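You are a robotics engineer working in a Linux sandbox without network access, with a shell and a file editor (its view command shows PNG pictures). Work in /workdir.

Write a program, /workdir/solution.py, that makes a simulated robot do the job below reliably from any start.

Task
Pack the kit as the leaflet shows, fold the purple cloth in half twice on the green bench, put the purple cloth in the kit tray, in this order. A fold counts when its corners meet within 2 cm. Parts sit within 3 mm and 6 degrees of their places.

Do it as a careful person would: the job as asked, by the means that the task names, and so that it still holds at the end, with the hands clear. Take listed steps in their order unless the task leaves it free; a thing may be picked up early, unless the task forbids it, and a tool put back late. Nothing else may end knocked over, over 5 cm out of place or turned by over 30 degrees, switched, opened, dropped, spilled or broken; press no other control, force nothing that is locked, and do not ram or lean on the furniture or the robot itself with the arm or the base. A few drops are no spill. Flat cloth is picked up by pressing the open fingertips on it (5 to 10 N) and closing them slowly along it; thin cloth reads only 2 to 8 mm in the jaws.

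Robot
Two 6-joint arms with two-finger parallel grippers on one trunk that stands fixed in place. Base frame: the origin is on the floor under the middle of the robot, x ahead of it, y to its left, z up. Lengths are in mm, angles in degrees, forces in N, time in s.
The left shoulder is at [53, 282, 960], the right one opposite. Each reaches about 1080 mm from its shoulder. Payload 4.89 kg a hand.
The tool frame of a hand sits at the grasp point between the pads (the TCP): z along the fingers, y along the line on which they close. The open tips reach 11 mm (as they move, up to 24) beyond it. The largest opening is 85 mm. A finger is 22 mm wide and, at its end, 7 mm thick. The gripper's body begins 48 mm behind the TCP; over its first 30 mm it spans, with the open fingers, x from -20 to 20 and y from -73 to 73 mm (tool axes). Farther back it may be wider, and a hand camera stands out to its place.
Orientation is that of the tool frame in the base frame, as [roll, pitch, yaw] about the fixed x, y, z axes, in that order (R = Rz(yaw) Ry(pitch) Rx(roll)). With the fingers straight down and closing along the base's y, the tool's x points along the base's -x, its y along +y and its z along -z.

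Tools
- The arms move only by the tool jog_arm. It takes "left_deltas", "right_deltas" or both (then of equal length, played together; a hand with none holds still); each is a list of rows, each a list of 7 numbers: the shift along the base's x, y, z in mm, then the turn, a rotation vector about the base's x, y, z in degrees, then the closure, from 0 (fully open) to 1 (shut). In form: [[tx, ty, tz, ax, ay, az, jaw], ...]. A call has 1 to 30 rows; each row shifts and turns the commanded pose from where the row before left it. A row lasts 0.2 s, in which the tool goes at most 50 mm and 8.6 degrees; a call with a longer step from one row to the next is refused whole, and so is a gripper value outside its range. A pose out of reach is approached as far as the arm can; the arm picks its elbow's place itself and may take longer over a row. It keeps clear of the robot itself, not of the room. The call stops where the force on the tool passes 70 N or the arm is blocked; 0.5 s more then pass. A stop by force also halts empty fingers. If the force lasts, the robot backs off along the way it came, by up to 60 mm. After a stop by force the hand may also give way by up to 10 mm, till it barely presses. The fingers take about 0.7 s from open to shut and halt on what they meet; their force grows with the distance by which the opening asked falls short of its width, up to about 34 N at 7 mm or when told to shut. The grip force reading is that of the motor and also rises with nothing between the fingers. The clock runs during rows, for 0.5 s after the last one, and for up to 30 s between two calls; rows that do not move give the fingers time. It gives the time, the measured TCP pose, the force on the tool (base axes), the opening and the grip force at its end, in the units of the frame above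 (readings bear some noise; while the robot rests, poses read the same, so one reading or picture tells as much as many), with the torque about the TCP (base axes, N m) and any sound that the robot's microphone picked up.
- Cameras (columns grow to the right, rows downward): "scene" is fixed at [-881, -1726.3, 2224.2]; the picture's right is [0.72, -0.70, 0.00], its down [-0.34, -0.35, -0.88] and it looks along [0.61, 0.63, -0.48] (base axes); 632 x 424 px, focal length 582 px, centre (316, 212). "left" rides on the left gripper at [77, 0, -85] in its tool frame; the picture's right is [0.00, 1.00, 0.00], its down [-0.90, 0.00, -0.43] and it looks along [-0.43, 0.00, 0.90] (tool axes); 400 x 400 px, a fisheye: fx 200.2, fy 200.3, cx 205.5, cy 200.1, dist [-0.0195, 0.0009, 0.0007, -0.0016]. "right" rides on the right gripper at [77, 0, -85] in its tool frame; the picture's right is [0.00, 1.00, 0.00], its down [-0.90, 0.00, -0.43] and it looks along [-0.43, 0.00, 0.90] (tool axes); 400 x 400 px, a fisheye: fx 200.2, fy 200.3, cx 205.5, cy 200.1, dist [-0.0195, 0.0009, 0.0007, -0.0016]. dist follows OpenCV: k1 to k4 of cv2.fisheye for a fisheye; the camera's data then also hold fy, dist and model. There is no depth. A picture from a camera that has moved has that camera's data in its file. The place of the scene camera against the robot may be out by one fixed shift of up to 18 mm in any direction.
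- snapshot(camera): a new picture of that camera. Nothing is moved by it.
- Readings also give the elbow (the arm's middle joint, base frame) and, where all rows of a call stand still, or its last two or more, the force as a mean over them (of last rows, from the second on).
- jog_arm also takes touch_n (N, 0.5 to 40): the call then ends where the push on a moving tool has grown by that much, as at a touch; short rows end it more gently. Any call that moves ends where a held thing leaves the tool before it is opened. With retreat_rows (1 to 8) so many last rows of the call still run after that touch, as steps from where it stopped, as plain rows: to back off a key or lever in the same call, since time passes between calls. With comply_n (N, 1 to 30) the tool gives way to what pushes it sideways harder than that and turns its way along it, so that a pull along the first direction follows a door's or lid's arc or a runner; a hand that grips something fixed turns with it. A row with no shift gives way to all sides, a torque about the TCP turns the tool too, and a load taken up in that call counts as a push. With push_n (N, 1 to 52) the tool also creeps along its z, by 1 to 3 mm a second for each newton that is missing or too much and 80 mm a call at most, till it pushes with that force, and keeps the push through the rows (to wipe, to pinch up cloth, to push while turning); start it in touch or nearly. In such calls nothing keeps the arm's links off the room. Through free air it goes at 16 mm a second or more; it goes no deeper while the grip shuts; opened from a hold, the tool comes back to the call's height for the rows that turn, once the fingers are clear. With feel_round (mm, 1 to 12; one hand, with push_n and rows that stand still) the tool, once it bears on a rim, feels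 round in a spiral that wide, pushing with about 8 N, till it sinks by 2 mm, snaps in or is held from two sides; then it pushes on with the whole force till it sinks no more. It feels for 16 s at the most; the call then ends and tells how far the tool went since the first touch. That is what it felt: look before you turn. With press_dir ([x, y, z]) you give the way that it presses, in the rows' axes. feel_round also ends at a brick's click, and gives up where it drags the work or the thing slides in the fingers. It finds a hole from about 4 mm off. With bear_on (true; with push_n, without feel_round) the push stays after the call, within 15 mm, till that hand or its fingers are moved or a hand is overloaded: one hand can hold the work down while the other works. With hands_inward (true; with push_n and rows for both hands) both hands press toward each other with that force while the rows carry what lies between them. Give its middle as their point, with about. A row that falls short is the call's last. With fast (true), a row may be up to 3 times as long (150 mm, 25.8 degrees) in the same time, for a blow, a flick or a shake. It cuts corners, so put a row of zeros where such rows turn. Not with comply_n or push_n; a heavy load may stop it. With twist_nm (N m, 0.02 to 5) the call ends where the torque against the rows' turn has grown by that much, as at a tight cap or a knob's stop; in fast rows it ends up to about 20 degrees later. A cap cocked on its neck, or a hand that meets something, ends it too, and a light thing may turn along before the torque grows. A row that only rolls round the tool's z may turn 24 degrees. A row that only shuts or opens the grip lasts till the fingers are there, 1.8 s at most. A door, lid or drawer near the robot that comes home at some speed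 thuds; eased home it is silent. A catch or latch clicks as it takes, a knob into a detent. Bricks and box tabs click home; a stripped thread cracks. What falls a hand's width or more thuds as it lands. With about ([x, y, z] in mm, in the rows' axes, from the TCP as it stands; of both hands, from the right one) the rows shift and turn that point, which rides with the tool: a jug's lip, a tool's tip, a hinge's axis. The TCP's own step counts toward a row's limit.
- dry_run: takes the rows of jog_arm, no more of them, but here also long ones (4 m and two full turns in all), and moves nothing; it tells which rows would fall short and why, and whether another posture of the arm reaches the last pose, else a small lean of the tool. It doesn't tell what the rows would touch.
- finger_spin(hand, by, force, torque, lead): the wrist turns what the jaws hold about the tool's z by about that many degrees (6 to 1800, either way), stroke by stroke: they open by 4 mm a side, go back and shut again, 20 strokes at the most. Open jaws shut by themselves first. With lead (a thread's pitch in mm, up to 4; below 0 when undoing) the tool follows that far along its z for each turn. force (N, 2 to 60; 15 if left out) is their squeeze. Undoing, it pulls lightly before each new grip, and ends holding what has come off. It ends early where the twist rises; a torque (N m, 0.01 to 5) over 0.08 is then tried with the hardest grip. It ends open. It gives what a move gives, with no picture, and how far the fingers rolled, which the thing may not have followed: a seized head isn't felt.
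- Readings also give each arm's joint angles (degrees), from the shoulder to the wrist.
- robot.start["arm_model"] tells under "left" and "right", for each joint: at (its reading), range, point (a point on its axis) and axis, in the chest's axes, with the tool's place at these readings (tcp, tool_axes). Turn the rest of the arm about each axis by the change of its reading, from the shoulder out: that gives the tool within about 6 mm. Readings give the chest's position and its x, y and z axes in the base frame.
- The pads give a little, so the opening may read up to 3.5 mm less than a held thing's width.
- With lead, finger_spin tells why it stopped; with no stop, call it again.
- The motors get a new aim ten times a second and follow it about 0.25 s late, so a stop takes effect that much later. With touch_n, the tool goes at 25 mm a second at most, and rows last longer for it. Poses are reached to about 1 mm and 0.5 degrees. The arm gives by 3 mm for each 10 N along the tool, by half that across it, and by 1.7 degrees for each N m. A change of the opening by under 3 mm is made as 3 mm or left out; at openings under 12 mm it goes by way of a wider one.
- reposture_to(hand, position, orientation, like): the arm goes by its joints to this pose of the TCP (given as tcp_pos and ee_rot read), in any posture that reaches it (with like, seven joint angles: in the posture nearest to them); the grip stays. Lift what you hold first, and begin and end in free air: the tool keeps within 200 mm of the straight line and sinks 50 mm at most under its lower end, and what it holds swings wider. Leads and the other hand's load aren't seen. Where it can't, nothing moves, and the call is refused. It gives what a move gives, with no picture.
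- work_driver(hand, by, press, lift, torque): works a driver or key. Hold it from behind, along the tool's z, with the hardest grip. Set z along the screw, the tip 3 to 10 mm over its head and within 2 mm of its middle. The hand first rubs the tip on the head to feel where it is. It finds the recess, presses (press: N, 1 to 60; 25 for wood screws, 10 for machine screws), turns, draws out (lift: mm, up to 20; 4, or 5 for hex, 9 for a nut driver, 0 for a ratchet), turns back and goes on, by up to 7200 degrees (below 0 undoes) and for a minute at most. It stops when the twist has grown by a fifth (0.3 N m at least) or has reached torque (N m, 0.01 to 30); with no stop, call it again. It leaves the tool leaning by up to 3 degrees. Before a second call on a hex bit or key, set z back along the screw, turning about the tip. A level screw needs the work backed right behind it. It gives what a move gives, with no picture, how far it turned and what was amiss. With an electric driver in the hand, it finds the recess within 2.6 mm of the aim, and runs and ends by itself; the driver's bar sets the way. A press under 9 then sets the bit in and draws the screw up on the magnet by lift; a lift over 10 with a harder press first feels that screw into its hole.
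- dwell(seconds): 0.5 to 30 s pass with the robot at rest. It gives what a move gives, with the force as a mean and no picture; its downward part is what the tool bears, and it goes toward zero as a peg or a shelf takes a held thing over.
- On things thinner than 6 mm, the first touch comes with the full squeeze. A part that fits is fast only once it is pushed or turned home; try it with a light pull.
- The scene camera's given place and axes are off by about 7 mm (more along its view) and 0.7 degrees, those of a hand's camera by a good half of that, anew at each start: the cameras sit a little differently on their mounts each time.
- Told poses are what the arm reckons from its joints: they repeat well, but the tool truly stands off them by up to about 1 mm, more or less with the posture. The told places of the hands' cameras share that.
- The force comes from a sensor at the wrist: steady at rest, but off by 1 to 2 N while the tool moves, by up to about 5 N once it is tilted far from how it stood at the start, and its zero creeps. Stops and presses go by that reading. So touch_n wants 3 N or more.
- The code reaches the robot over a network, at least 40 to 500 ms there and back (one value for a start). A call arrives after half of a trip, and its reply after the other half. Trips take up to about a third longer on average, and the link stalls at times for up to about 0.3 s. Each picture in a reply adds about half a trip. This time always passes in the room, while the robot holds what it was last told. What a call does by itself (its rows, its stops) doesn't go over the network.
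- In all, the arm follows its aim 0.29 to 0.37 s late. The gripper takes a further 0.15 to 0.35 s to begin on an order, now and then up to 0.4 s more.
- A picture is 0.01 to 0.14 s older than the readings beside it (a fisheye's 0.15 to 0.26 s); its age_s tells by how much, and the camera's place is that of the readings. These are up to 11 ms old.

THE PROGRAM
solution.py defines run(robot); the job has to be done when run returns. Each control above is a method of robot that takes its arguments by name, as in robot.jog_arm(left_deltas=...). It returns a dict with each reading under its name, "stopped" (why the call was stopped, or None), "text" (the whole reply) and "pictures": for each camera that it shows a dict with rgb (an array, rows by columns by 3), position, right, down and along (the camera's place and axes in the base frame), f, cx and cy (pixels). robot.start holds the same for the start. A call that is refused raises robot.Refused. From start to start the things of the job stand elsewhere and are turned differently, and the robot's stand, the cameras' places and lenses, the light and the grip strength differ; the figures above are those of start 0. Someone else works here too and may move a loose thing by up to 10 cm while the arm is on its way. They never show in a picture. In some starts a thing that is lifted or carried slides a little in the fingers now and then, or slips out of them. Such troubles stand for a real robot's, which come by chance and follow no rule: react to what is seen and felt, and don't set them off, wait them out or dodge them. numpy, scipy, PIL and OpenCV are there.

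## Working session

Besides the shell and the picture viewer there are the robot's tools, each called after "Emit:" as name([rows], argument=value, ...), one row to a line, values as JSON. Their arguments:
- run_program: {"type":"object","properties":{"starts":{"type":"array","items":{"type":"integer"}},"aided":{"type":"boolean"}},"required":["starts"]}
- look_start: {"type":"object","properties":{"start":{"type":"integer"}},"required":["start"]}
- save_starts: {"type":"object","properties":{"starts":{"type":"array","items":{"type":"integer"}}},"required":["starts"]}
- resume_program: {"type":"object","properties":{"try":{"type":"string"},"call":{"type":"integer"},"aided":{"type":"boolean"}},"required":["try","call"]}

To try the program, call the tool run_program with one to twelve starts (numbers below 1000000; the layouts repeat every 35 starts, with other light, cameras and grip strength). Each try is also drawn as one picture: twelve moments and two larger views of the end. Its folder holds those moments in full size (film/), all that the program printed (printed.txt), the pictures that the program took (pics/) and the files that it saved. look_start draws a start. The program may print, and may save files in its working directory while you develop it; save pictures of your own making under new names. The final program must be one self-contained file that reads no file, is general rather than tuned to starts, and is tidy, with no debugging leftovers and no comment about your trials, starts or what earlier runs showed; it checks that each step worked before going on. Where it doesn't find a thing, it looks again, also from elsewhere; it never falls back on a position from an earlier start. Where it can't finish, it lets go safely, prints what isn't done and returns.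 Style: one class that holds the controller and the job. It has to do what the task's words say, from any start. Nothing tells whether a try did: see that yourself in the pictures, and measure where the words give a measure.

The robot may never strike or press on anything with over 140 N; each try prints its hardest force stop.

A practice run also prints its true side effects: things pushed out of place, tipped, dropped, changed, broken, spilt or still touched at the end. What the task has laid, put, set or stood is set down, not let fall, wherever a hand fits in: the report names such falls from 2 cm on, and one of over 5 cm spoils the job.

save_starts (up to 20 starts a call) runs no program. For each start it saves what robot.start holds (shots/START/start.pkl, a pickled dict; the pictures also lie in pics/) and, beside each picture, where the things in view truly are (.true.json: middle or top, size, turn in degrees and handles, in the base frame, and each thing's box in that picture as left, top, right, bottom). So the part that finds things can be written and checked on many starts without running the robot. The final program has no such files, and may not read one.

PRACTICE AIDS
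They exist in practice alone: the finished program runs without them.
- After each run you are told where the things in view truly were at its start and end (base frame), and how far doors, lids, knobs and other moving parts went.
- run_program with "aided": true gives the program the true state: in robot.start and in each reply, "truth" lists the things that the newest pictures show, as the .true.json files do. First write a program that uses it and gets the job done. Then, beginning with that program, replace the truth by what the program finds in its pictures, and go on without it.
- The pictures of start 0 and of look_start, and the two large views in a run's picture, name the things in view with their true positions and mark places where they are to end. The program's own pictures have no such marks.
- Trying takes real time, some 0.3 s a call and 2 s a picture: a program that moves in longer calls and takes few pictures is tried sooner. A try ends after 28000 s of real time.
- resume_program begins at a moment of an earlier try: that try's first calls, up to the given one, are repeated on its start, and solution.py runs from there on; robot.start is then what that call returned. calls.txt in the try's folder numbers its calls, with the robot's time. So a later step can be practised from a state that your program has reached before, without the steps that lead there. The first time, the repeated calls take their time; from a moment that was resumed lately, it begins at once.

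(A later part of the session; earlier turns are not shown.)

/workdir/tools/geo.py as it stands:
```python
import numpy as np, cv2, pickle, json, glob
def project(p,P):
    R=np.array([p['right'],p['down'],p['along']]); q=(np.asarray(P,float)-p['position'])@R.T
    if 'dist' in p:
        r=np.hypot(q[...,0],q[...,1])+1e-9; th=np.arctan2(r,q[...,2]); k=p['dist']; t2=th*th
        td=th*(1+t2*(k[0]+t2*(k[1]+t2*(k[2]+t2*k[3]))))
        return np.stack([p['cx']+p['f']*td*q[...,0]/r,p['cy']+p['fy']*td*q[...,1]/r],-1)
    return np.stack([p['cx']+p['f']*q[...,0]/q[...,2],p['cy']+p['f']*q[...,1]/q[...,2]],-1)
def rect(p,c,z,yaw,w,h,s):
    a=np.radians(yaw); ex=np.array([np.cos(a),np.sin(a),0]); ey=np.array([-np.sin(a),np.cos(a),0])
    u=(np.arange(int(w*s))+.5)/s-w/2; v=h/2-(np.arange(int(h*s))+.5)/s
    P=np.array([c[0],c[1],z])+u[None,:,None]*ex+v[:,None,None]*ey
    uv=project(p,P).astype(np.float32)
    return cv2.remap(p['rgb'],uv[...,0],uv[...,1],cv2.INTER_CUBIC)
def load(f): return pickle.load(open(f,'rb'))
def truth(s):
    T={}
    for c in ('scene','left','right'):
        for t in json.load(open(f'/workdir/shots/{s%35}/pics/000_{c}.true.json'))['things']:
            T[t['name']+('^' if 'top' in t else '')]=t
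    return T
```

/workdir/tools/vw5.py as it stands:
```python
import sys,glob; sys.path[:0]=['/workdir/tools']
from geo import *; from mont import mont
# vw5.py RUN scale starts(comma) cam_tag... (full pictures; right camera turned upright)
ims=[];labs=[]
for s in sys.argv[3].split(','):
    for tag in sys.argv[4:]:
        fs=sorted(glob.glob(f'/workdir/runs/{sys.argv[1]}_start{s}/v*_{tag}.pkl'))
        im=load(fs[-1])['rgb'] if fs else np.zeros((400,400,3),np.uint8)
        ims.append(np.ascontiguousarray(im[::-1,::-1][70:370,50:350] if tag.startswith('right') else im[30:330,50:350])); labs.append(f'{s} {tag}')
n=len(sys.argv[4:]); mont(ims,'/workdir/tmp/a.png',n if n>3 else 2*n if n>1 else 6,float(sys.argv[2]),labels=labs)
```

Emit:
run_program(starts=[21,22,10,14,6,25,5,19,7,16], aided=true)

```text
start 21: the program ran to its end; ended at 153 s after 62 calls; force stops 0; side effects: none; picture: runs/038_start21/film.png
truly, at the start (base frame, mm): kit tray middle [772.0, 56.0, 769.0], turned -94.0 degrees; short black spool middle [687.0, -272.0, 766.0], turned 71.0 degrees; short red spool middle [807.0, -346.0, 766.0], turned 11.0 degrees; short teal spool middle [834.0, -208.0, 766.0], turned 9.0 degrees; short purple spool middle [638.0, -180.0, 766.0], turned 80.0 degrees; short white spool middle [645.0, -344.0, 766.0], turned -116.0 degrees; yellow bead tube middle [753.0, -266.0, 768.0], turned -42.0 degrees; pink bead tube middle [795.0, -103.0, 768.0], turned -164.0 degrees; blue bead tube middle [888.0, -270.0, 768.0], turned 97.0 degrees; orange bead tube middle [848.0, -114.0, 768.0], turned 116.0 degrees; green bead tube middle [749.0, -113.0, 768.0], turned 20.0 degrees; purple cloth middle [789.0, 372.0, 741.0], its own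 corners [[635.0, 491.0, 741.0], [666.0, 233.0, 741.0], [929.0, 259.0, 741.0], [898.0, 516.0, 741.0]], 100% lying open; green bench top [875.0, 260.0, 740.0], turned -90.0 degrees; kit tray top [713.0, 61.0, 745.0], turned -94.0 degrees
truly, at the end (base frame, mm): kit tray middle [772.0, 56.0, 769.0], turned -94.0 degrees; short black spool middle [687.0, -272.0, 766.0], turned 71.0 degrees; short red spool middle [807.0, -346.0, 766.0], turned 11.0 degrees; short teal spool middle [834.0, -208.0, 766.0], turned 9.0 degrees; yellow bead tube middle [753.0, -266.0, 768.0], turned -42.0 degrees; pink bead tube middle [795.0, -103.0, 768.0], turned -164.0 degrees; blue bead tube middle [888.0, -270.0, 768.0], turned 97.0 degrees; orange bead tube middle [848.0, -114.0, 768.0], turned 116.0 degrees; green bead tube middle [749.0, -113.0, 768.0], turned 20.0 degrees; purple cloth middle [727.0, 371.0, 746.0], its own corners [[805.0, 427.0, 741.0], [735.0, 431.0, 743.0], [754.0, 416.0, 741.0], [794.0, 425.0, 741.0]], 32% lying open; green bench top [875.0, 260.0, 740.0], turned -90.0 degrees; kit tray top [713.0, 61.0, 745.0], turned -94.0 degrees
True
lean 20 bite [4, 5] [-113, -112, 107, 109] [2.0, 1.6]
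   f1 [5, 5, -1] [3, 3, 0]
  spun [-5, 5] [-3, 2]  over [11, 7, -9] [-3, 3, 0] at [5, 70, -67] [-6, 63, -58]
  took [2.0, 2.0]  took [-5, 5, -5] [1, 4, -1] in tool [17, 0, -4] [11, -1, 2]
   Fy 1 far moved [6, -2][2, 0] F [[1, 0, 1], [-1, -1, -1]]
   f2 19 a [12, -7, -4, 0] l [3, 2, -4, -2] 0.27
   scoop d 60 0 3 press gap 3.1
   got 20 a [2, -2, 5, -5] l [-9, 10, 0, -2] z [0, 6, 1, 1] 0.24
   hang 179 a [-17, 12, 30, -24] l [-44, 45, 37, -37] z [152, 10, 0, 154] 0.18
   down 67 a [27, -33, -14, 20] l [-12, 16, 0, -4] z [13, 2, 0, 15] 0.29
   f3 70 a [33, -37, -18, 22] l [2, 6, -9, 0] 0.32

start 22: the program ran to its end; ended at 171 s after 62 calls; force stops 0; side effects: none; picture: runs/038_start22/film.png
truly, at the start (base frame, mm): kit tray middle [789.0, 42.0, 769.0], turned -92.0 degrees; short black spool middle [701.0, -171.0, 766.0], turned -118.0 degrees; short red spool middle [790.0, -185.0, 766.0], turned -44.0 degrees; short teal spool middle [885.0, -313.0, 766.0], turned 133.0 degrees; short purple spool middle [740.0, -249.0, 766.0], turned 4.0 degrees; short white spool middle [827.0, -249.0, 766.0], turned 83.0 degrees; yellow bead tube middle [772.0, -314.0, 768.0], turned -156.0 degrees; pink bead tube middle [708.0, -324.0, 768.0], turned -134.0 degrees; blue bead tube middle [913.0, -121.0, 768.0], turned 41.0 degrees; orange bead tube middle [800.0, -116.0, 768.0], turned -177.0 degrees; green bead tube middle [888.0, -185.0, 768.0], turned -43.0 degrees; purple cloth middle [814.0, 339.0, 741.0], its own corners [[677.0, 478.0, 741.0], [675.0, 218.0, 741.0], [938.0, 209.0, 741.0], [942.0, 468.0, 741.0]], 100% lying open; green bench top [875.0, 260.0, 740.0], turned -90.0 degrees; kit tray top [730.0, 44.0, 745.0], turned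 -92.0 degrees
truly, at the end (base frame, mm): kit tray middle [789.0, 42.0, 769.0], turned -92.0 degrees; short black spool middle [701.0, -171.0, 766.0], turned -118.0 degrees; short red spool middle [790.0, -185.0, 766.0], turned -44.0 degrees; short teal spool middle [885.0, -313.0, 766.0], turned 133.0 degrees; short purple spool middle [740.0, -249.0, 766.0], turned 4.0 degrees; short white spool middle [827.0, -249.0, 766.0], turned 83.0 degrees; yellow bead tube middle [772.0, -314.0, 768.0], turned -156.0 degrees; pink bead tube middle [708.0, -324.0, 768.0], turned -134.0 degrees; blue bead tube middle [913.0, -121.0, 768.0], turned 41.0 degrees; orange bead tube middle [800.0, -116.0, 768.0], turned -177.0 degrees; green bead tube middle [888.0, -185.0, 768.0], turned -43.0 degrees; purple cloth middle [740.0, 334.0, 750.0], its own corners [[775.0, 436.0, 741.0], [729.0, 399.0, 742.0], [737.0, 395.0, 741.0], [774.0, 413.0, 750.0]], 27% lying open; green bench top [875.0, 260.0, 740.0], turned -90.0 degrees; kit tray top [730.0, 44.0, 745.0], turned -92.0 degrees
True
lean 14 bite [7, 10] [-116, -115, 105, 109] [2.0, 2.0]
   f1 [3, 7, -1] [8, 4, 1]
  spun [-7, 3] [-4, 7]  over [9, 8, -9] [-3, 6, 1] at [5, 70, -67] [-4, 62, -58]
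  took [2.0, 2.0] [[-4, 1, 5], [1, 4, 0]]  took [-7, 8, -4] [-1, 6, 0] in tool [17, 0, -3] [11, 0, 7]
   Fy 0 far moved [3, -1][4, 1] F [[-2, 0, 3], [0, 3, 0]]
   f2 13 a [4, -2, -1, -2] l [4, 5, -1, -7] 0.26
   scoop x 50 14 3 press gap 2.3
   got 30 a [-10, 10, 12, -10] l [8, 6, 0, -13] z [10, 0, 0, 13] 0.25
   hang 185 a [-22, 19, 26, -23] l [-20, 32, 28, -41] z [161, 1, 0, 164] 0.21
   down 51 a [18, -22, -14, 17] l [18, -6, -10, -3] z [22, 1, 0, 25] 0.24
   f3 59 a [21, -25, -17, 20] l [25, -12, -16, 2] z [0, 1, 0, 9] 0.27

start 10: the program ran to its end; ended at 167 s after 62 calls; force stops 0; side effects: none; picture: runs/038_start10/film.png
truly, at the start (base frame, mm): kit tray middle [791.0, 38.0, 769.0], turned -93.0 degrees; short black spool middle [895.0, -338.0, 766.0], turned 108.0 degrees; short red spool middle [867.0, -175.0, 766.0], turned 143.0 degrees; short teal spool middle [695.0, -344.0, 766.0], turned 77.0 degrees; short purple spool middle [648.0, -268.0, 766.0], turned 132.0 degrees; short white spool middle [841.0, -240.0, 766.0], turned 33.0 degrees; yellow bead tube middle [751.0, -342.0, 768.0], turned 59.0 degrees; pink bead tube middle [799.0, -136.0, 768.0], turned 101.0 degrees; blue bead tube middle [728.0, -138.0, 768.0], turned -158.0 degrees; orange bead tube middle [622.0, -151.0, 768.0], turned 170.0 degrees; green bead tube middle [780.0, -206.0, 768.0], turned 111.0 degrees; purple cloth middle [824.0, 363.0, 741.0], its own corners [[697.0, 511.0, 741.0], [677.0, 252.0, 741.0], [939.0, 225.0, 741.0], [960.0, 484.0, 741.0]], 100% lying open; green bench top [875.0, 260.0, 740.0], turned -90.0 degrees; kit tray top [732.0, 41.0, 745.0], turned -93.0 degrees
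truly, at the end (base frame, mm): kit tray middle [791.0, 38.0, 769.0], turned -93.0 degrees; short black spool middle [895.0, -338.0, 766.0], turned 108.0 degrees; short red spool middle [867.0, -175.0, 766.0], turned 143.0 degrees; short teal spool middle [695.0, -344.0, 766.0], turned 77.0 degrees; short purple spool middle [648.0, -268.0, 766.0], turned 132.0 degrees; short white spool middle [841.0, -240.0, 766.0], turned 33.0 degrees; yellow bead tube middle [751.0, -342.0, 768.0], turned 59.0 degrees; pink bead tube middle [799.0, -136.0, 768.0], turned 101.0 degrees; blue bead tube middle [728.0, -138.0, 768.0], turned -158.0 degrees; orange bead tube middle [622.0, -151.0, 768.0], turned 170.0 degrees; green bead tube middle [780.0, -206.0, 768.0], turned 111.0 degrees; purple cloth middle [710.0, 348.0, 748.0], its own corners [[786.0, 388.0, 741.0], [735.0, 433.0, 742.0], [783.0, 381.0, 741.0], [778.0, 384.0, 748.0]], 29% lying open; green bench top [875.0, 260.0, 740.0], turned -90.0 degrees; kit tray top [732.0, 41.0, 745.0], turned -93.0 degrees
True
lean 14 bite [6, 1] [-113, -110, 110, 107] [1.7, 1.7]
   f1 [3, 4, -1] [5, 2, 0]
  spun [-4, 4] [-3, 4]  over [5, 9, -6] [-2, 4, 0] at [2, 69, -66] [-3, 60, -60]
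  took [2.0, 2.0]  took [-8, 8, -4] [-1, 5, 0] in tool [20, -1, 2] [14, -1, 12]
   Fy 0 far moved [2, 2][12, -2] F [[-1, 1, 1], [2, 0, 1]]
   f2 13 a [1, 1, 3, -5] l [4, 4, -2, -7] 0.27
   scoop y 50 14 3 press gap 2.6
   got 34 a [6, -2, 0, -4] l [-8, 25, -8, -8] z [11, 5, 9, 6] 0.25
   hang 186 a [0, 16, -6, -9] l [-23, 69, -23, -23] z [162, 1, 160, 157] 0.18
   down 83 a [19, -40, 12, 10] l [-13, 41, -14, -13] z [22, 1, 20, 16] 0.27
   f3 71 a [16, -36, 12, 8] l [-8, 36, -16, -12] z [0, 1, 0, 7] 0.29

start 14: the program ran to its end; ended at 160 s after 62 calls; force stops 0; side effects: none; picture: runs/038_start14/film.png
truly, at the start (base frame, mm): kit tray middle [772.0, 44.0, 769.0], turned -100.0 degrees; short black spool middle [847.0, -203.0, 766.0], turned 176.0 degrees; short red spool middle [694.0, -265.0, 766.0], turned 50.0 degrees; short teal spool middle [904.0, -302.0, 766.0], turned -45.0 degrees; short purple spool middle [842.0, -143.0, 766.0], turned -133.0 degrees; short white spool middle [654.0, -327.0, 766.0], turned 8.0 degrees; yellow bead tube middle [749.0, -264.0, 768.0], turned 109.0 degrees; pink bead tube middle [798.0, -281.0, 768.0], turned -26.0 degrees; blue bead tube middle [760.0, -161.0, 768.0], turned -152.0 degrees; orange bead tube middle [675.0, -194.0, 768.0], turned 180.0 degrees; green bead tube middle [748.0, -218.0, 768.0], turned -75.0 degrees; purple cloth middle [783.0, 332.0, 741.0], its own corners [[637.0, 463.0, 741.0], [650.0, 203.0, 741.0], [914.0, 210.0, 741.0], [902.0, 470.0, 741.0]], 100% lying open; green bench top [875.0, 260.0, 740.0], turned -90.0 degrees; kit tray top [714.0, 54.0, 745.0], turned -100.0 degrees
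truly, at the end (base frame, mm): kit tray middle [744.0, 55.0, 769.0], turned -100.0 degrees; short black spool middle [847.0, -203.0, 766.0], turned 176.0 degrees; short red spool middle [694.0, -265.0, 766.0], turned 50.0 degrees; short teal spool middle [904.0, -302.0, 766.0], turned -45.0 degrees; short purple spool middle [842.0, -143.0, 766.0], turned -133.0 degrees; short white spool middle [654.0, -327.0, 766.0], turned 8.0 degrees; yellow bead tube middle [749.0, -264.0, 768.0], turned 109.0 degrees; pink bead tube middle [798.0, -281.0, 768.0], turned -26.0 degrees; blue bead tube middle [760.0, -161.0, 768.0], turned -152.0 degrees; orange bead tube middle [675.0, -194.0, 768.0], turned 180.0 degrees; green bead tube middle [748.0, -218.0, 768.0], turned -75.0 degrees; purple cloth middle [750.0, 380.0, 748.0], its own corners [[823.0, 404.0, 767.0], [790.0, 416.0, 741.0], [791.0, 411.0, 740.0], [805.0, 415.0, 751.0]], 24% lying open; green bench top [875.0, 260.0, 740.0], turned -90.0 degrees; kit tray top [686.0, 66.0, 745.0], turned -100.0 degrees
True
lean 18 bite [6, 5] [-114, -113, 108, 108] [1.9, 1.6]
   f1 [3, 7, -1] [4, 6, 0]
  spun [-6, 3] [-6, 4]  over [11, 4, -11] [-5, 4, 0] at [6, 65, -67] [-5, 61, -56]
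  took [1.9, 1.9]  took [-6, 4, -9] [-5, 4, 0] in tool [17, 0, 3] [7, 0, 9]
   Fy 2 far moved [3, 1][6, -1] F [[0, 0, -1], [1, 0, -1]]
   f2 19 a [10, -4, -1, -6] l [-6, 6, 4, -5] 0.26
   scoop d 85 0 3 press gap 3.5
   got 57 a [20, -11, -6, -4] l [-13, 7, 3, 2] z [45, 2, 3, 14] 0.19
   hang 57 a [21, -10, -6, -4] l [-12, 8, 4, 2] z [168, 125, 126, 137] 0.12
   down 57 a [21, -10, -6, -4] l [-12, 8, 4, 2] z [57, 14, 15, 26] 0.19
   f3 44 a [21, -12, -11, 3] l [-8, 4, 0, 4] z [26, 0, -1, 10] 0.24

start 6: the program ran to its end; ended at 170 s after 62 calls; force stops 0; side effects: none; picture: runs/038_start6/film.png
truly, at the start (base frame, mm): kit tray middle [830.0, 59.0, 769.0], turned -89.0 degrees; short black spool middle [931.0, -146.0, 766.0], turned 156.0 degrees; short red spool middle [837.0, -202.0, 766.0], turned 90.0 degrees; short teal spool middle [833.0, -123.0, 766.0], turned -69.0 degrees; short purple spool middle [706.0, -272.0, 766.0], turned 120.0 degrees; short white spool middle [929.0, -294.0, 766.0], turned -123.0 degrees; yellow bead tube middle [694.0, -192.0, 768.0], turned 175.0 degrees; pink bead tube middle [945.0, -220.0, 768.0], turned -1.0 degrees; blue bead tube middle [753.0, -367.0, 768.0], turned 132.0 degrees; orange bead tube middle [704.0, -147.0, 768.0], turned 87.0 degrees; green bead tube middle [764.0, -269.0, 768.0], turned -136.0 degrees; purple cloth middle [851.0, 364.0, 741.0], its own corners [[701.0, 489.0, 741.0], [724.0, 231.0, 741.0], [986.0, 245.0, 741.0], [966.0, 504.0, 741.0]], 100% lying open; green bench top [925.0, 260.0, 740.0], turned -90.0 degrees; kit tray top [771.0, 58.0, 745.0], turned -89.0 degrees
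truly, at the end (base frame, mm): kit tray middle [830.0, 59.0, 769.0], turned -89.0 degrees; short black spool middle [931.0, -146.0, 766.0], turned 156.0 degrees; short red spool middle [837.0, -202.0, 766.0], turned 90.0 degrees; short teal spool middle [833.0, -123.0, 766.0], turned -69.0 degrees; short purple spool middle [706.0, -272.0, 766.0], turned 120.0 degrees; short white spool middle [929.0, -294.0, 766.0], turned -123.0 degrees; yellow bead tube middle [694.0, -192.0, 768.0], turned 175.0 degrees; pink bead tube middle [945.0, -220.0, 768.0], turned -1.0 degrees; blue bead tube middle [753.0, -367.0, 768.0], turned 132.0 degrees; orange bead tube middle [704.0, -147.0, 768.0], turned 87.0 degrees; green bead tube middle [764.0, -269.0, 768.0], turned -136.0 degrees; purple cloth middle [782.0, 341.0, 746.0], its own corners [[825.0, 439.0, 741.0], [774.0, 397.0, 741.0], [790.0, 400.0, 741.0], [783.0, 406.0, 741.0]], 33% lying open; green bench top [925.0, 260.0, 740.0], turned -90.0 degrees; kit tray top [771.0, 58.0, 745.0], turned -89.0 degrees
True
lean 34 bite [8, 10] [-116, -114, 104, 108] [1.7, 1.7]
   f1 [3, 10, -1] [0, 9, 0]
  spun [-10, 3] [-9, 1]  over [3, 3, -14] [-9, 2, 0] at [0, 67, -68] [-3, 64, -54]
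  took [1.9, 1.7]  took [-3, 1, -11] [-10, 2, 0] in tool [19, 0, -4] [7, -1, -4]
   Fy -1 far moved [2, 0][8, -3] F [[-1, -4, 3], [-3, 4, 0]]
   f2 14 a [6, -5, 6, -6] l [4, 0, -4, 2] 0.28
   scoop x 70 14 3 press gap 8.4
   got 12 a [-4, 4, 5, -4] l [4, -1, -4, 0] 0.23
   hang 149 a [-20, 24, 16, -20] l [-22, 28, 22, -27] z [133, 0, 0, 130] 0.2
   down 26 a [4, -10, 6, 0] l [11, -8, -7, 3] z [11, 1, 0, 6] 0.27
   f3 66 a [32, -19, -3, -10] l [28, -14, -10, -4] 0.33

start 25: the program ran to its end; ended at 155 s after 62 calls; force stops 0; side effects: none; picture: runs/038_start25/film.png
truly, at the start (base frame, mm): kit tray middle [821.0, 39.0, 769.0], turned -92.0 degrees; short black spool middle [845.0, -254.0, 766.0], turned 76.0 degrees; short red spool middle [821.0, -130.0, 766.0], turned 60.0 degrees; short teal spool middle [925.0, -278.0, 766.0], turned 150.0 degrees; short purple spool middle [829.0, -193.0, 766.0], turned -101.0 degrees; short white spool middle [766.0, -347.0, 766.0], turned -102.0 degrees; yellow bead tube middle [710.0, -299.0, 768.0], turned 76.0 degrees; pink bead tube middle [741.0, -187.0, 768.0], turned 136.0 degrees; blue bead tube middle [758.0, -289.0, 768.0], turned 88.0 degrees; orange bead tube middle [758.0, -125.0, 768.0], turned -109.0 degrees; green bead tube middle [838.0, -311.0, 768.0], turned 94.0 degrees; purple cloth middle [806.0, 372.0, 741.0], its own corners [[666.0, 508.0, 741.0], [669.0, 247.0, 741.0], [933.0, 244.0, 741.0], [931.0, 503.0, 741.0]], 100% lying open; green bench top [925.0, 260.0, 740.0], turned -90.0 degrees; kit tray top [762.0, 41.0, 745.0], turned -92.0 degrees
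truly, at the end (base frame, mm): kit tray middle [821.0, 39.0, 769.0], turned -92.0 degrees; short black spool middle [845.0, -254.0, 766.0], turned 76.0 degrees; short red spool middle [821.0, -130.0, 766.0], turned 60.0 degrees; short teal spool middle [925.0, -278.0, 766.0], turned 150.0 degrees; short purple spool middle [829.0, -193.0, 766.0], turned -101.0 degrees; short white spool middle [766.0, -347.0, 766.0], turned -102.0 degrees; yellow bead tube middle [710.0, -299.0, 768.0], turned 76.0 degrees; pink bead tube middle [741.0, -187.0, 768.0], turned 136.0 degrees; blue bead tube middle [758.0, -289.0, 768.0], turned 88.0 degrees; orange bead tube middle [758.0, -125.0, 768.0], turned -109.0 degrees; green bead tube middle [838.0, -311.0, 768.0], turned 94.0 degrees; purple cloth middle [778.0, 358.0, 747.0], its own corners [[855.0, 403.0, 747.0], [800.0, 419.0, 748.0], [841.0, 402.0, 742.0], [845.0, 394.0, 744.0]], 26% lying open; green bench top [925.0, 260.0, 740.0], turned -90.0 degrees; kit tray top [762.0, 41.0, 745.0], turned -92.0 degrees
True
lean 30 bite [7, 6] [-116, -115, 109, 109] [1.6, 1.6]
   f1 [5, 5, -1] [3, 4, 1]
  spun [-5, 4] [-4, 3]  over [12, 8, -8] [-3, 3, -1] at [10, 69, -66] [-2, 61, -58]
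  took [2.0, 2.0]  took [-6, 5, -6] [-2, 4, -1] in tool [17, -1, -4] [10, -1, 2]
   Fy 0 far moved [0, 0][5, 1] F [[-1, -1, 1], [-1, 3, -2]]
   f2 14 a [9, -4, -3, -3] l [-1, 5, 1, -6] 0.26
   scoop d 44 0 3 press gap 2.0
   got 13 a [1, -1, -2, 2] l [-3, 7, 0, -4] z [8, 1, 1, 7] 0.24
   hang 185 a [-10, 32, -13, -9] l [-22, 62, -18, -22] z [170, 11, 163, 169] 0.18
   down 48 a [9, -24, 6, 10] l [-9, 23, -5, -9] z [19, 8, 13, 19] 0.25
   f3 57 a [20, -35, 6, 10] l [-2, 14, -2, -10] z [6, 7, 1, 3] 0.26

start 5: the program ran to its end; ended at 150 s after 71 calls; force stops 0; side effects: none; picture: runs/038_start5/film.png
truly, at the start (base frame, mm): kit tray middle [769.0, 120.0, 769.0], turned -88.0 degrees; short black spool middle [808.0, -188.0, 766.0], turned 63.0 degrees; short red spool middle [881.0, -42.0, 766.0], turned 159.0 degrees; short teal spool middle [700.0, -291.0, 766.0], turned -154.0 degrees; short purple spool middle [782.0, -41.0, 766.0], turned 101.0 degrees; short white spool middle [712.0, -53.0, 766.0], turned 93.0 degrees; yellow bead tube middle [780.0, -110.0, 768.0], turned -165.0 degrees; pink bead tube middle [661.0, -132.0, 768.0], turned 7.0 degrees; blue bead tube middle [732.0, -184.0, 768.0], turned 63.0 degrees; orange bead tube middle [772.0, -270.0, 768.0], turned 158.0 degrees; green bead tube middle [659.0, -43.0, 768.0], turned -127.0 degrees; purple cloth middle [780.0, 447.0, 741.0], its own corners [[643.0, 586.0, 741.0], [641.0, 326.0, 741.0], [904.0, 317.0, 741.0], [907.0, 576.0, 741.0]], 100% lying open; green bench top [875.0, 310.0, 740.0], turned -90.0 degrees; kit tray top [711.0, 117.0, 745.0], turned -88.0 degrees
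truly, at the end (base frame, mm): kit tray middle [769.0, 120.0, 769.0], turned -88.0 degrees; short black spool middle [808.0, -188.0, 766.0], turned 63.0 degrees; short red spool middle [881.0, -42.0, 766.0], turned 159.0 degrees; short teal spool middle [700.0, -291.0, 766.0], turned -154.0 degrees; short purple spool middle [782.0, -41.0, 766.0], turned 101.0 degrees; short white spool middle [712.0, -53.0, 766.0], turned 93.0 degrees; yellow bead tube middle [780.0, -110.0, 768.0], turned -165.0 degrees; pink bead tube middle [661.0, -132.0, 768.0], turned 7.0 degrees; blue bead tube middle [732.0, -184.0, 768.0], turned 63.0 degrees; orange bead tube middle [772.0, -270.0, 768.0], turned 158.0 degrees; green bead tube middle [659.0, -43.0, 768.0], turned -127.0 degrees; purple cloth middle [739.0, 411.0, 745.0], its own corners [[775.0, 482.0, 741.0], [783.0, 467.0, 741.0], [723.0, 488.0, 741.0], [780.0, 467.0, 758.0]], 29% lying open; green bench top [875.0, 310.0, 740.0], turned -90.0 degrees; kit tray top [711.0, 117.0, 745.0], turned -88.0 degrees
True
 room 65 at [-2, 130, -65] [-1, -129, -65]
  took [1.6, 1.6]  took [-199, -10, -65] [-208, 8, -63] in tool [14, 0, 4] [18, -157, 188]
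   Fy 1 far moved [2, 0][2, -2] F [[0, -2, 0], [0, 1, 0]]
   f1 [14, -5, 0] [7, 4, 3]
  spun [6, 15] [-4, 7]  over [-9, 16, 6] [-5, 7, 3] at [-3, 74, -59] [6, 58, -65]
  took [2.0, 2.0]  took [-10, 15, 8] [-4, 8, 3] in tool [11, 0, -11] [16, 0, 9]
   Fy 1 far moved [1, 0][1, 0] F [[1, -1, -1], [-1, 0, 0]]
   f2 16 a [-1, -4, 0, 4] l [10, 2, -6, -5] 0.27
   scoop d 60 0 3 free gap 2.7
   got 32 a [-9, -3, 11, 0] l [-1, -3, 15, -11] z [2, 0, 0, 15] 0.24
   hang 187 a [-13, -4, 20, -3] l [-16, -20, 62, -26] z [149, 144, 0, 163] 0.19
   down 69 a [5, 14, -34, 15] l [-5, -7, 27, -14] z [12, 7, 0, 26] 0.26
   f3 64 a [10, 18, -42, 15] l [6, -9, 12, -9] z [0, 0, 0, 17] 0.29

start 19: the program ran to its end; ended at 171 s after 71 calls; force stops 0; side effects: none; picture: runs/038_start19/film.png
truly, at the start (base frame, mm): kit tray middle [794.0, 153.0, 769.0], turned -89.0 degrees; short black spool middle [906.0, -82.0, 766.0], turned -172.0 degrees; short red spool middle [666.0, -83.0, 766.0], turned 117.0 degrees; short teal spool middle [812.0, -11.0, 766.0], turned -9.0 degrees; short purple spool middle [735.0, -158.0, 766.0], turned 8.0 degrees; short white spool middle [835.0, -136.0, 766.0], turned 156.0 degrees; yellow bead tube middle [717.0, -101.0, 768.0], turned 90.0 degrees; pink bead tube middle [649.0, -212.0, 768.0], turned -147.0 degrees; blue bead tube middle [745.0, -23.0, 768.0], turned -159.0 degrees; orange bead tube middle [877.0, -223.0, 768.0], turned 124.0 degrees; green bead tube middle [896.0, -8.0, 768.0], turned -170.0 degrees; purple cloth middle [820.0, 468.0, 741.0], its own corners [[729.0, 640.0, 741.0], [651.0, 392.0, 741.0], [900.0, 307.0, 741.0], [979.0, 555.0, 741.0]], 100% lying open; green bench top [875.0,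 360.0, 740.0], turned -90.0 degrees; kit tray top [735.0, 152.0, 745.0], turned -89.0 degrees
truly, at the end (base frame, mm): kit tray middle [794.0, 153.0, 769.0], turned -89.0 degrees; short black spool middle [906.0, -82.0, 766.0], turned -172.0 degrees; short red spool middle [666.0, -83.0, 766.0], turned 117.0 degrees; short teal spool middle [812.0, -11.0, 766.0], turned -9.0 degrees; short purple spool middle [735.0, -158.0, 766.0], turned 8.0 degrees; short white spool middle [835.0, -136.0, 766.0], turned 156.0 degrees; yellow bead tube middle [717.0, -101.0, 768.0], turned 90.0 degrees; pink bead tube middle [649.0, -212.0, 768.0], turned -147.0 degrees; blue bead tube middle [745.0, -23.0, 768.0], turned -159.0 degrees; orange bead tube middle [877.0, -223.0, 768.0], turned 124.0 degrees; green bead tube middle [896.0, -8.0, 768.0], turned -170.0 degrees; purple cloth middle [748.0, 393.0, 747.0], its own corners [[818.0, 466.0, 741.0], [792.0, 450.0, 741.0], [796.0, 443.0, 741.0], [818.0, 452.0, 753.0]], 28% lying open; green bench top [875.0, 360.0, 740.0], turned -90.0 degrees; kit tray top [735.0, 152.0, 745.0], turned -89.0 degrees
True
 room 41 at [-3, 131, -62] [-1, -128, -65]
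  took [1.5, 1.5] [[1, 1, -2], [4, 0, 2]]  took [-200, -11, -62] [-205, 11, -69] in tool [13, -1, 0] [23, -145, 188]
   Fy 1 far moved [0, -2][1, -1] F [[0, 0, 0], [2, 2, 1]]
   f1 [17, -5, 0] [7, 3, 2]
  spun [6, 18] [-3, 8]  over [-9, 17, 4] [-3, 8, 2] at [-1, 74, -62] [8, 57, -66]
  took [2.4, 2.4]  took [-12, 15, 6] [-3, 7, 2] in tool [14, 0, -10] [16, 1, 10]
   Fy 0 far moved [1, -2][0, 0] F [[1, -6, 3], [1, 8, -2]]
   f2 21 a [3, -7, -4, 7] l [7, 3, -4, -6] z [17, 2, 0, 11] 0.26
   scoop x 50 14 3 free gap 6.0
   got 50 a [-11, 9, 13, -11] l [6, 7, 0, -14] z [29, 2, 0, 42] 0.25
   hang 215 a [-33, 31, 36, -34] l [-24, 38, 32, -46] z [175, 1, 0, 187] 0.23
   down 57 a [-10, 8, 12, -10] l [14, 0, -7, -8] z [41, 2, 0, 53] 0.25
   f3 32 a [12, -14, -10, 12] l [13, -3, -10, -1] z [0, 0, 0, 12] 0.28

start 7: the program ran to its end; ended at 183 s after 72 calls; force stops 0; side effects: none; picture: runs/038_start7/film.png
truly, at the start (base frame, mm): kit tray middle [823.0, 48.0, 769.0], turned -86.0 degrees; short black spool middle [919.0, -148.0, 766.0], turned 176.0 degrees; short red spool middle [838.0, -355.0, 766.0], turned 71.0 degrees; short teal spool middle [937.0, -291.0, 766.0], turned 130.0 degrees; short purple spool middle [704.0, -347.0, 766.0], turned -54.0 degrees; short white spool middle [807.0, -167.0, 766.0], turned 32.0 degrees; yellow bead tube middle [862.0, -112.0, 768.0], turned 70.0 degrees; pink bead tube middle [724.0, -182.0, 768.0], turned -152.0 degrees; blue bead tube middle [765.0, -310.0, 768.0], turned -45.0 degrees; orange bead tube middle [818.0, -236.0, 768.0], turned -161.0 degrees; green bead tube middle [738.0, -257.0, 768.0], turned 172.0 degrees; purple cloth middle [868.0, 353.0, 741.0], its own corners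 [[769.0, 521.0, 741.0], [702.0, 270.0, 741.0], [955.0, 196.0, 741.0], [1022.0, 446.0, 741.0]], 100% lying open; green bench top [925.0, 260.0, 740.0], turned -90.0 degrees; kit tray top [764.0, 44.0, 745.0], turned -86.0 degrees
truly, at the end (base frame, mm): kit tray middle [823.0, 48.0, 769.0], turned -86.0 degrees; short black spool middle [919.0, -148.0, 766.0], turned 176.0 degrees; short red spool middle [838.0, -355.0, 766.0], turned 71.0 degrees; short teal spool middle [937.0, -291.0, 766.0], turned 130.0 degrees; short purple spool middle [704.0, -347.0, 766.0], turned -54.0 degrees; short white spool middle [807.0, -167.0, 766.0], turned 32.0 degrees; yellow bead tube middle [862.0, -112.0, 768.0], turned 70.0 degrees; pink bead tube middle [724.0, -182.0, 768.0], turned -152.0 degrees; blue bead tube middle [765.0, -310.0, 768.0], turned -45.0 degrees; orange bead tube middle [818.0, -236.0, 768.0], turned -161.0 degrees; green bead tube middle [738.0, -257.0, 768.0], turned 172.0 degrees; purple cloth middle [781.0, 351.0, 748.0], its own corners [[856.0, 380.0, 742.0], [845.0, 381.0, 743.0], [851.0, 387.0, 741.0], [855.0, 382.0, 748.0]], 25% lying open; green bench top [925.0, 260.0, 740.0], turned -90.0 degrees; kit tray top [764.0, 44.0, 745.0], turned -86.0 degrees
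True
 room 82 at [-2, 131, -63] [-2, -128, -66]
  took [1.6, 1.6] [[4, 0, 1], [2, 1, 0]]  took [-199, -9, -64] [-205, 9, -64] in tool [13, 0, 4] [16, -156, 189]
   Fy -1 far moved [2, 0][2, -2] F [[3, -1, 0], [2, 1, 0]]
   f1 [10, -4, 0] [4, 4, 1]
  spun [4, 10] [-4, 5]  over [-11, 11, 2] [-5, 5, 1] at [-3, 69, -63] [8, 58, -65]
  took [2.0, 2.0] [[4, -1, 1], [1, 1, 0]]  took [-13, 13, 0] [-6, 6, 1] in tool [16, 0, -9] [12, 1, 9]
   Fy -1 far moved [-3, -2][0, 0] F [[3, -2, 0], [2, 2, 0]]
   f2 15 a [4, -8, -2, 5] l [8, 2, -4, -4] 0.26
   scoop y 70 14 3 press gap 5.9
   got 16 a [4, -7, -2, 5] l [-4, -4, 10, -2] z [0, 1, 0, 8] 0.22
   hang 20 a [4, -7, -2, 5] l [-2, -2, 7, -2] z [137, 139, 130, 146] 0.15
   down 21 a [4, -7, -3, 5] l [-2, -2, 6, -1] z [12, 13, 3, 21] 0.21
   f3 11 a [4, -7, -1, 3] l [-2, -2, 4, 0] z [1, 2, 0, 7] 0.25

start 16: the program ran to its end; ended at 164 s after 72 calls; force stops 0; side effects: none; picture: runs/038_start16/film.png
truly, at the start (base frame, mm): kit tray middle [771.0, 57.0, 769.0], turned -93.0 degrees; short black spool middle [679.0, -389.0, 766.0], turned -165.0 degrees; short red spool middle [847.0, -363.0, 766.0], turned -14.0 degrees; short teal spool middle [888.0, -219.0, 766.0], turned 130.0 degrees; short purple spool middle [709.0, -250.0, 766.0], turned -6.0 degrees; short white spool middle [763.0, -189.0, 766.0], turned 174.0 degrees; yellow bead tube middle [875.0, -96.0, 768.0], turned 176.0 degrees; pink bead tube middle [765.0, -124.0, 768.0], turned -41.0 degrees; blue bead tube middle [656.0, -328.0, 768.0], turned 0.0 degrees; orange bead tube middle [819.0, -274.0, 768.0], turned 81.0 degrees; green bead tube middle [653.0, -129.0, 768.0], turned 29.0 degrees; purple cloth middle [777.0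, 360.0, 741.0], its own corners [[657.0, 514.0, 741.0], [624.0, 256.0, 741.0], [884.0, 216.0, 741.0], [917.0, 471.0, 741.0]], 100% lying open; green bench top [875.0, 260.0, 740.0], turned -90.0 degrees; kit tray top [712.0, 60.0, 745.0], turned -93.0 degrees; class kit leaflet middle [1053.0, -100.0, 873.0], turned -90.0 degrees
truly, at the end (base frame, mm): kit tray middle [771.0, 57.0, 769.0], turned -93.0 degrees; short black spool middle [679.0, -389.0, 766.0], turned -165.0 degrees; short red spool middle [847.0, -363.0, 766.0], turned -14.0 degrees; short teal spool middle [888.0, -219.0, 766.0], turned 130.0 degrees; short purple spool middle [709.0, -250.0, 766.0], turned -6.0 degrees; short white spool middle [763.0, -189.0, 766.0], turned 174.0 degrees; yellow bead tube middle [875.0, -96.0, 768.0], turned 176.0 degrees; pink bead tube middle [765.0, -124.0, 768.0], turned -41.0 degrees; blue bead tube middle [656.0, -328.0, 768.0], turned 0.0 degrees; orange bead tube middle [819.0, -274.0, 768.0], turned 81.0 degrees; green bead tube middle [653.0, -129.0, 768.0], turned 29.0 degrees; purple cloth middle [743.0, 375.0, 747.0], its own corners [[781.0, 423.0, 741.0], [760.0, 414.0, 742.0], [788.0, 410.0, 751.0], [789.0, 415.0, 766.0]], 25% lying open; green bench top [875.0, 260.0, 740.0], turned -90.0 degrees; kit tray top [712.0, 60.0, 745.0], turned -93.0 degrees
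True
 room 95 at [-3, 129, -64] [-1, -130, -65]
  took [1.7, 1.7] [[-1, -4, 1], [0, 0, -1]]  took [-202, -4, -64] [-197, 19, -76] in tool [14, 0, -1] [26, -141, 187]
   Fy -3 far moved [2, 0][2, -2] F [[-1, -3, 1], [0, 0, -1]]
   f1 [8, 6, 0] [8, 7, 3]
  spun [-5, 9] [-7, 9]  over [-6, 12, -3] [-7, 8, 3] at [0, 72, -65] [6, 60, -62]
  took [2.0, 2.0] [[-2, -4, 2], [0, 0, -1]]  took [-13, 13, -3] [-8, 10, 3] in tool [22, 0, -3] [16, 0, 14]
   Fy -3 far moved [-1, 0][0, 0] F [[0, -4, 2], [0, 2, -1]]
   f2 23 a [2, -8, -2, 8] l [8, 6, -4, -10] 0.27
   scoop d 70 0 3 press gap 7.5
   got 28 a [-2, -8, 4, 8] l [3, 7, -3, -8] z [3, 5, 2, 23] 0.22
   hang 29 a [-3, -9, 6, 7] l [4, 8, -6, -6] z [137, 137, 140, 156] 0.13
   down 29 a [-4, -9, 5, 7] l [4, 8, -5, -6] z [17, 17, 20, 36] 0.22
   f3 38 a [2, -20, 8, 10] l [8, -2, -6, 0] z [0, 1, 10, 25] 0.25
```

```bash
cd /workdir; python tools/vw5.py 038 0.8 7,16,14,25 left_f1 left_f2 right_hang right_down left_f3
```

```text
(no output)
```

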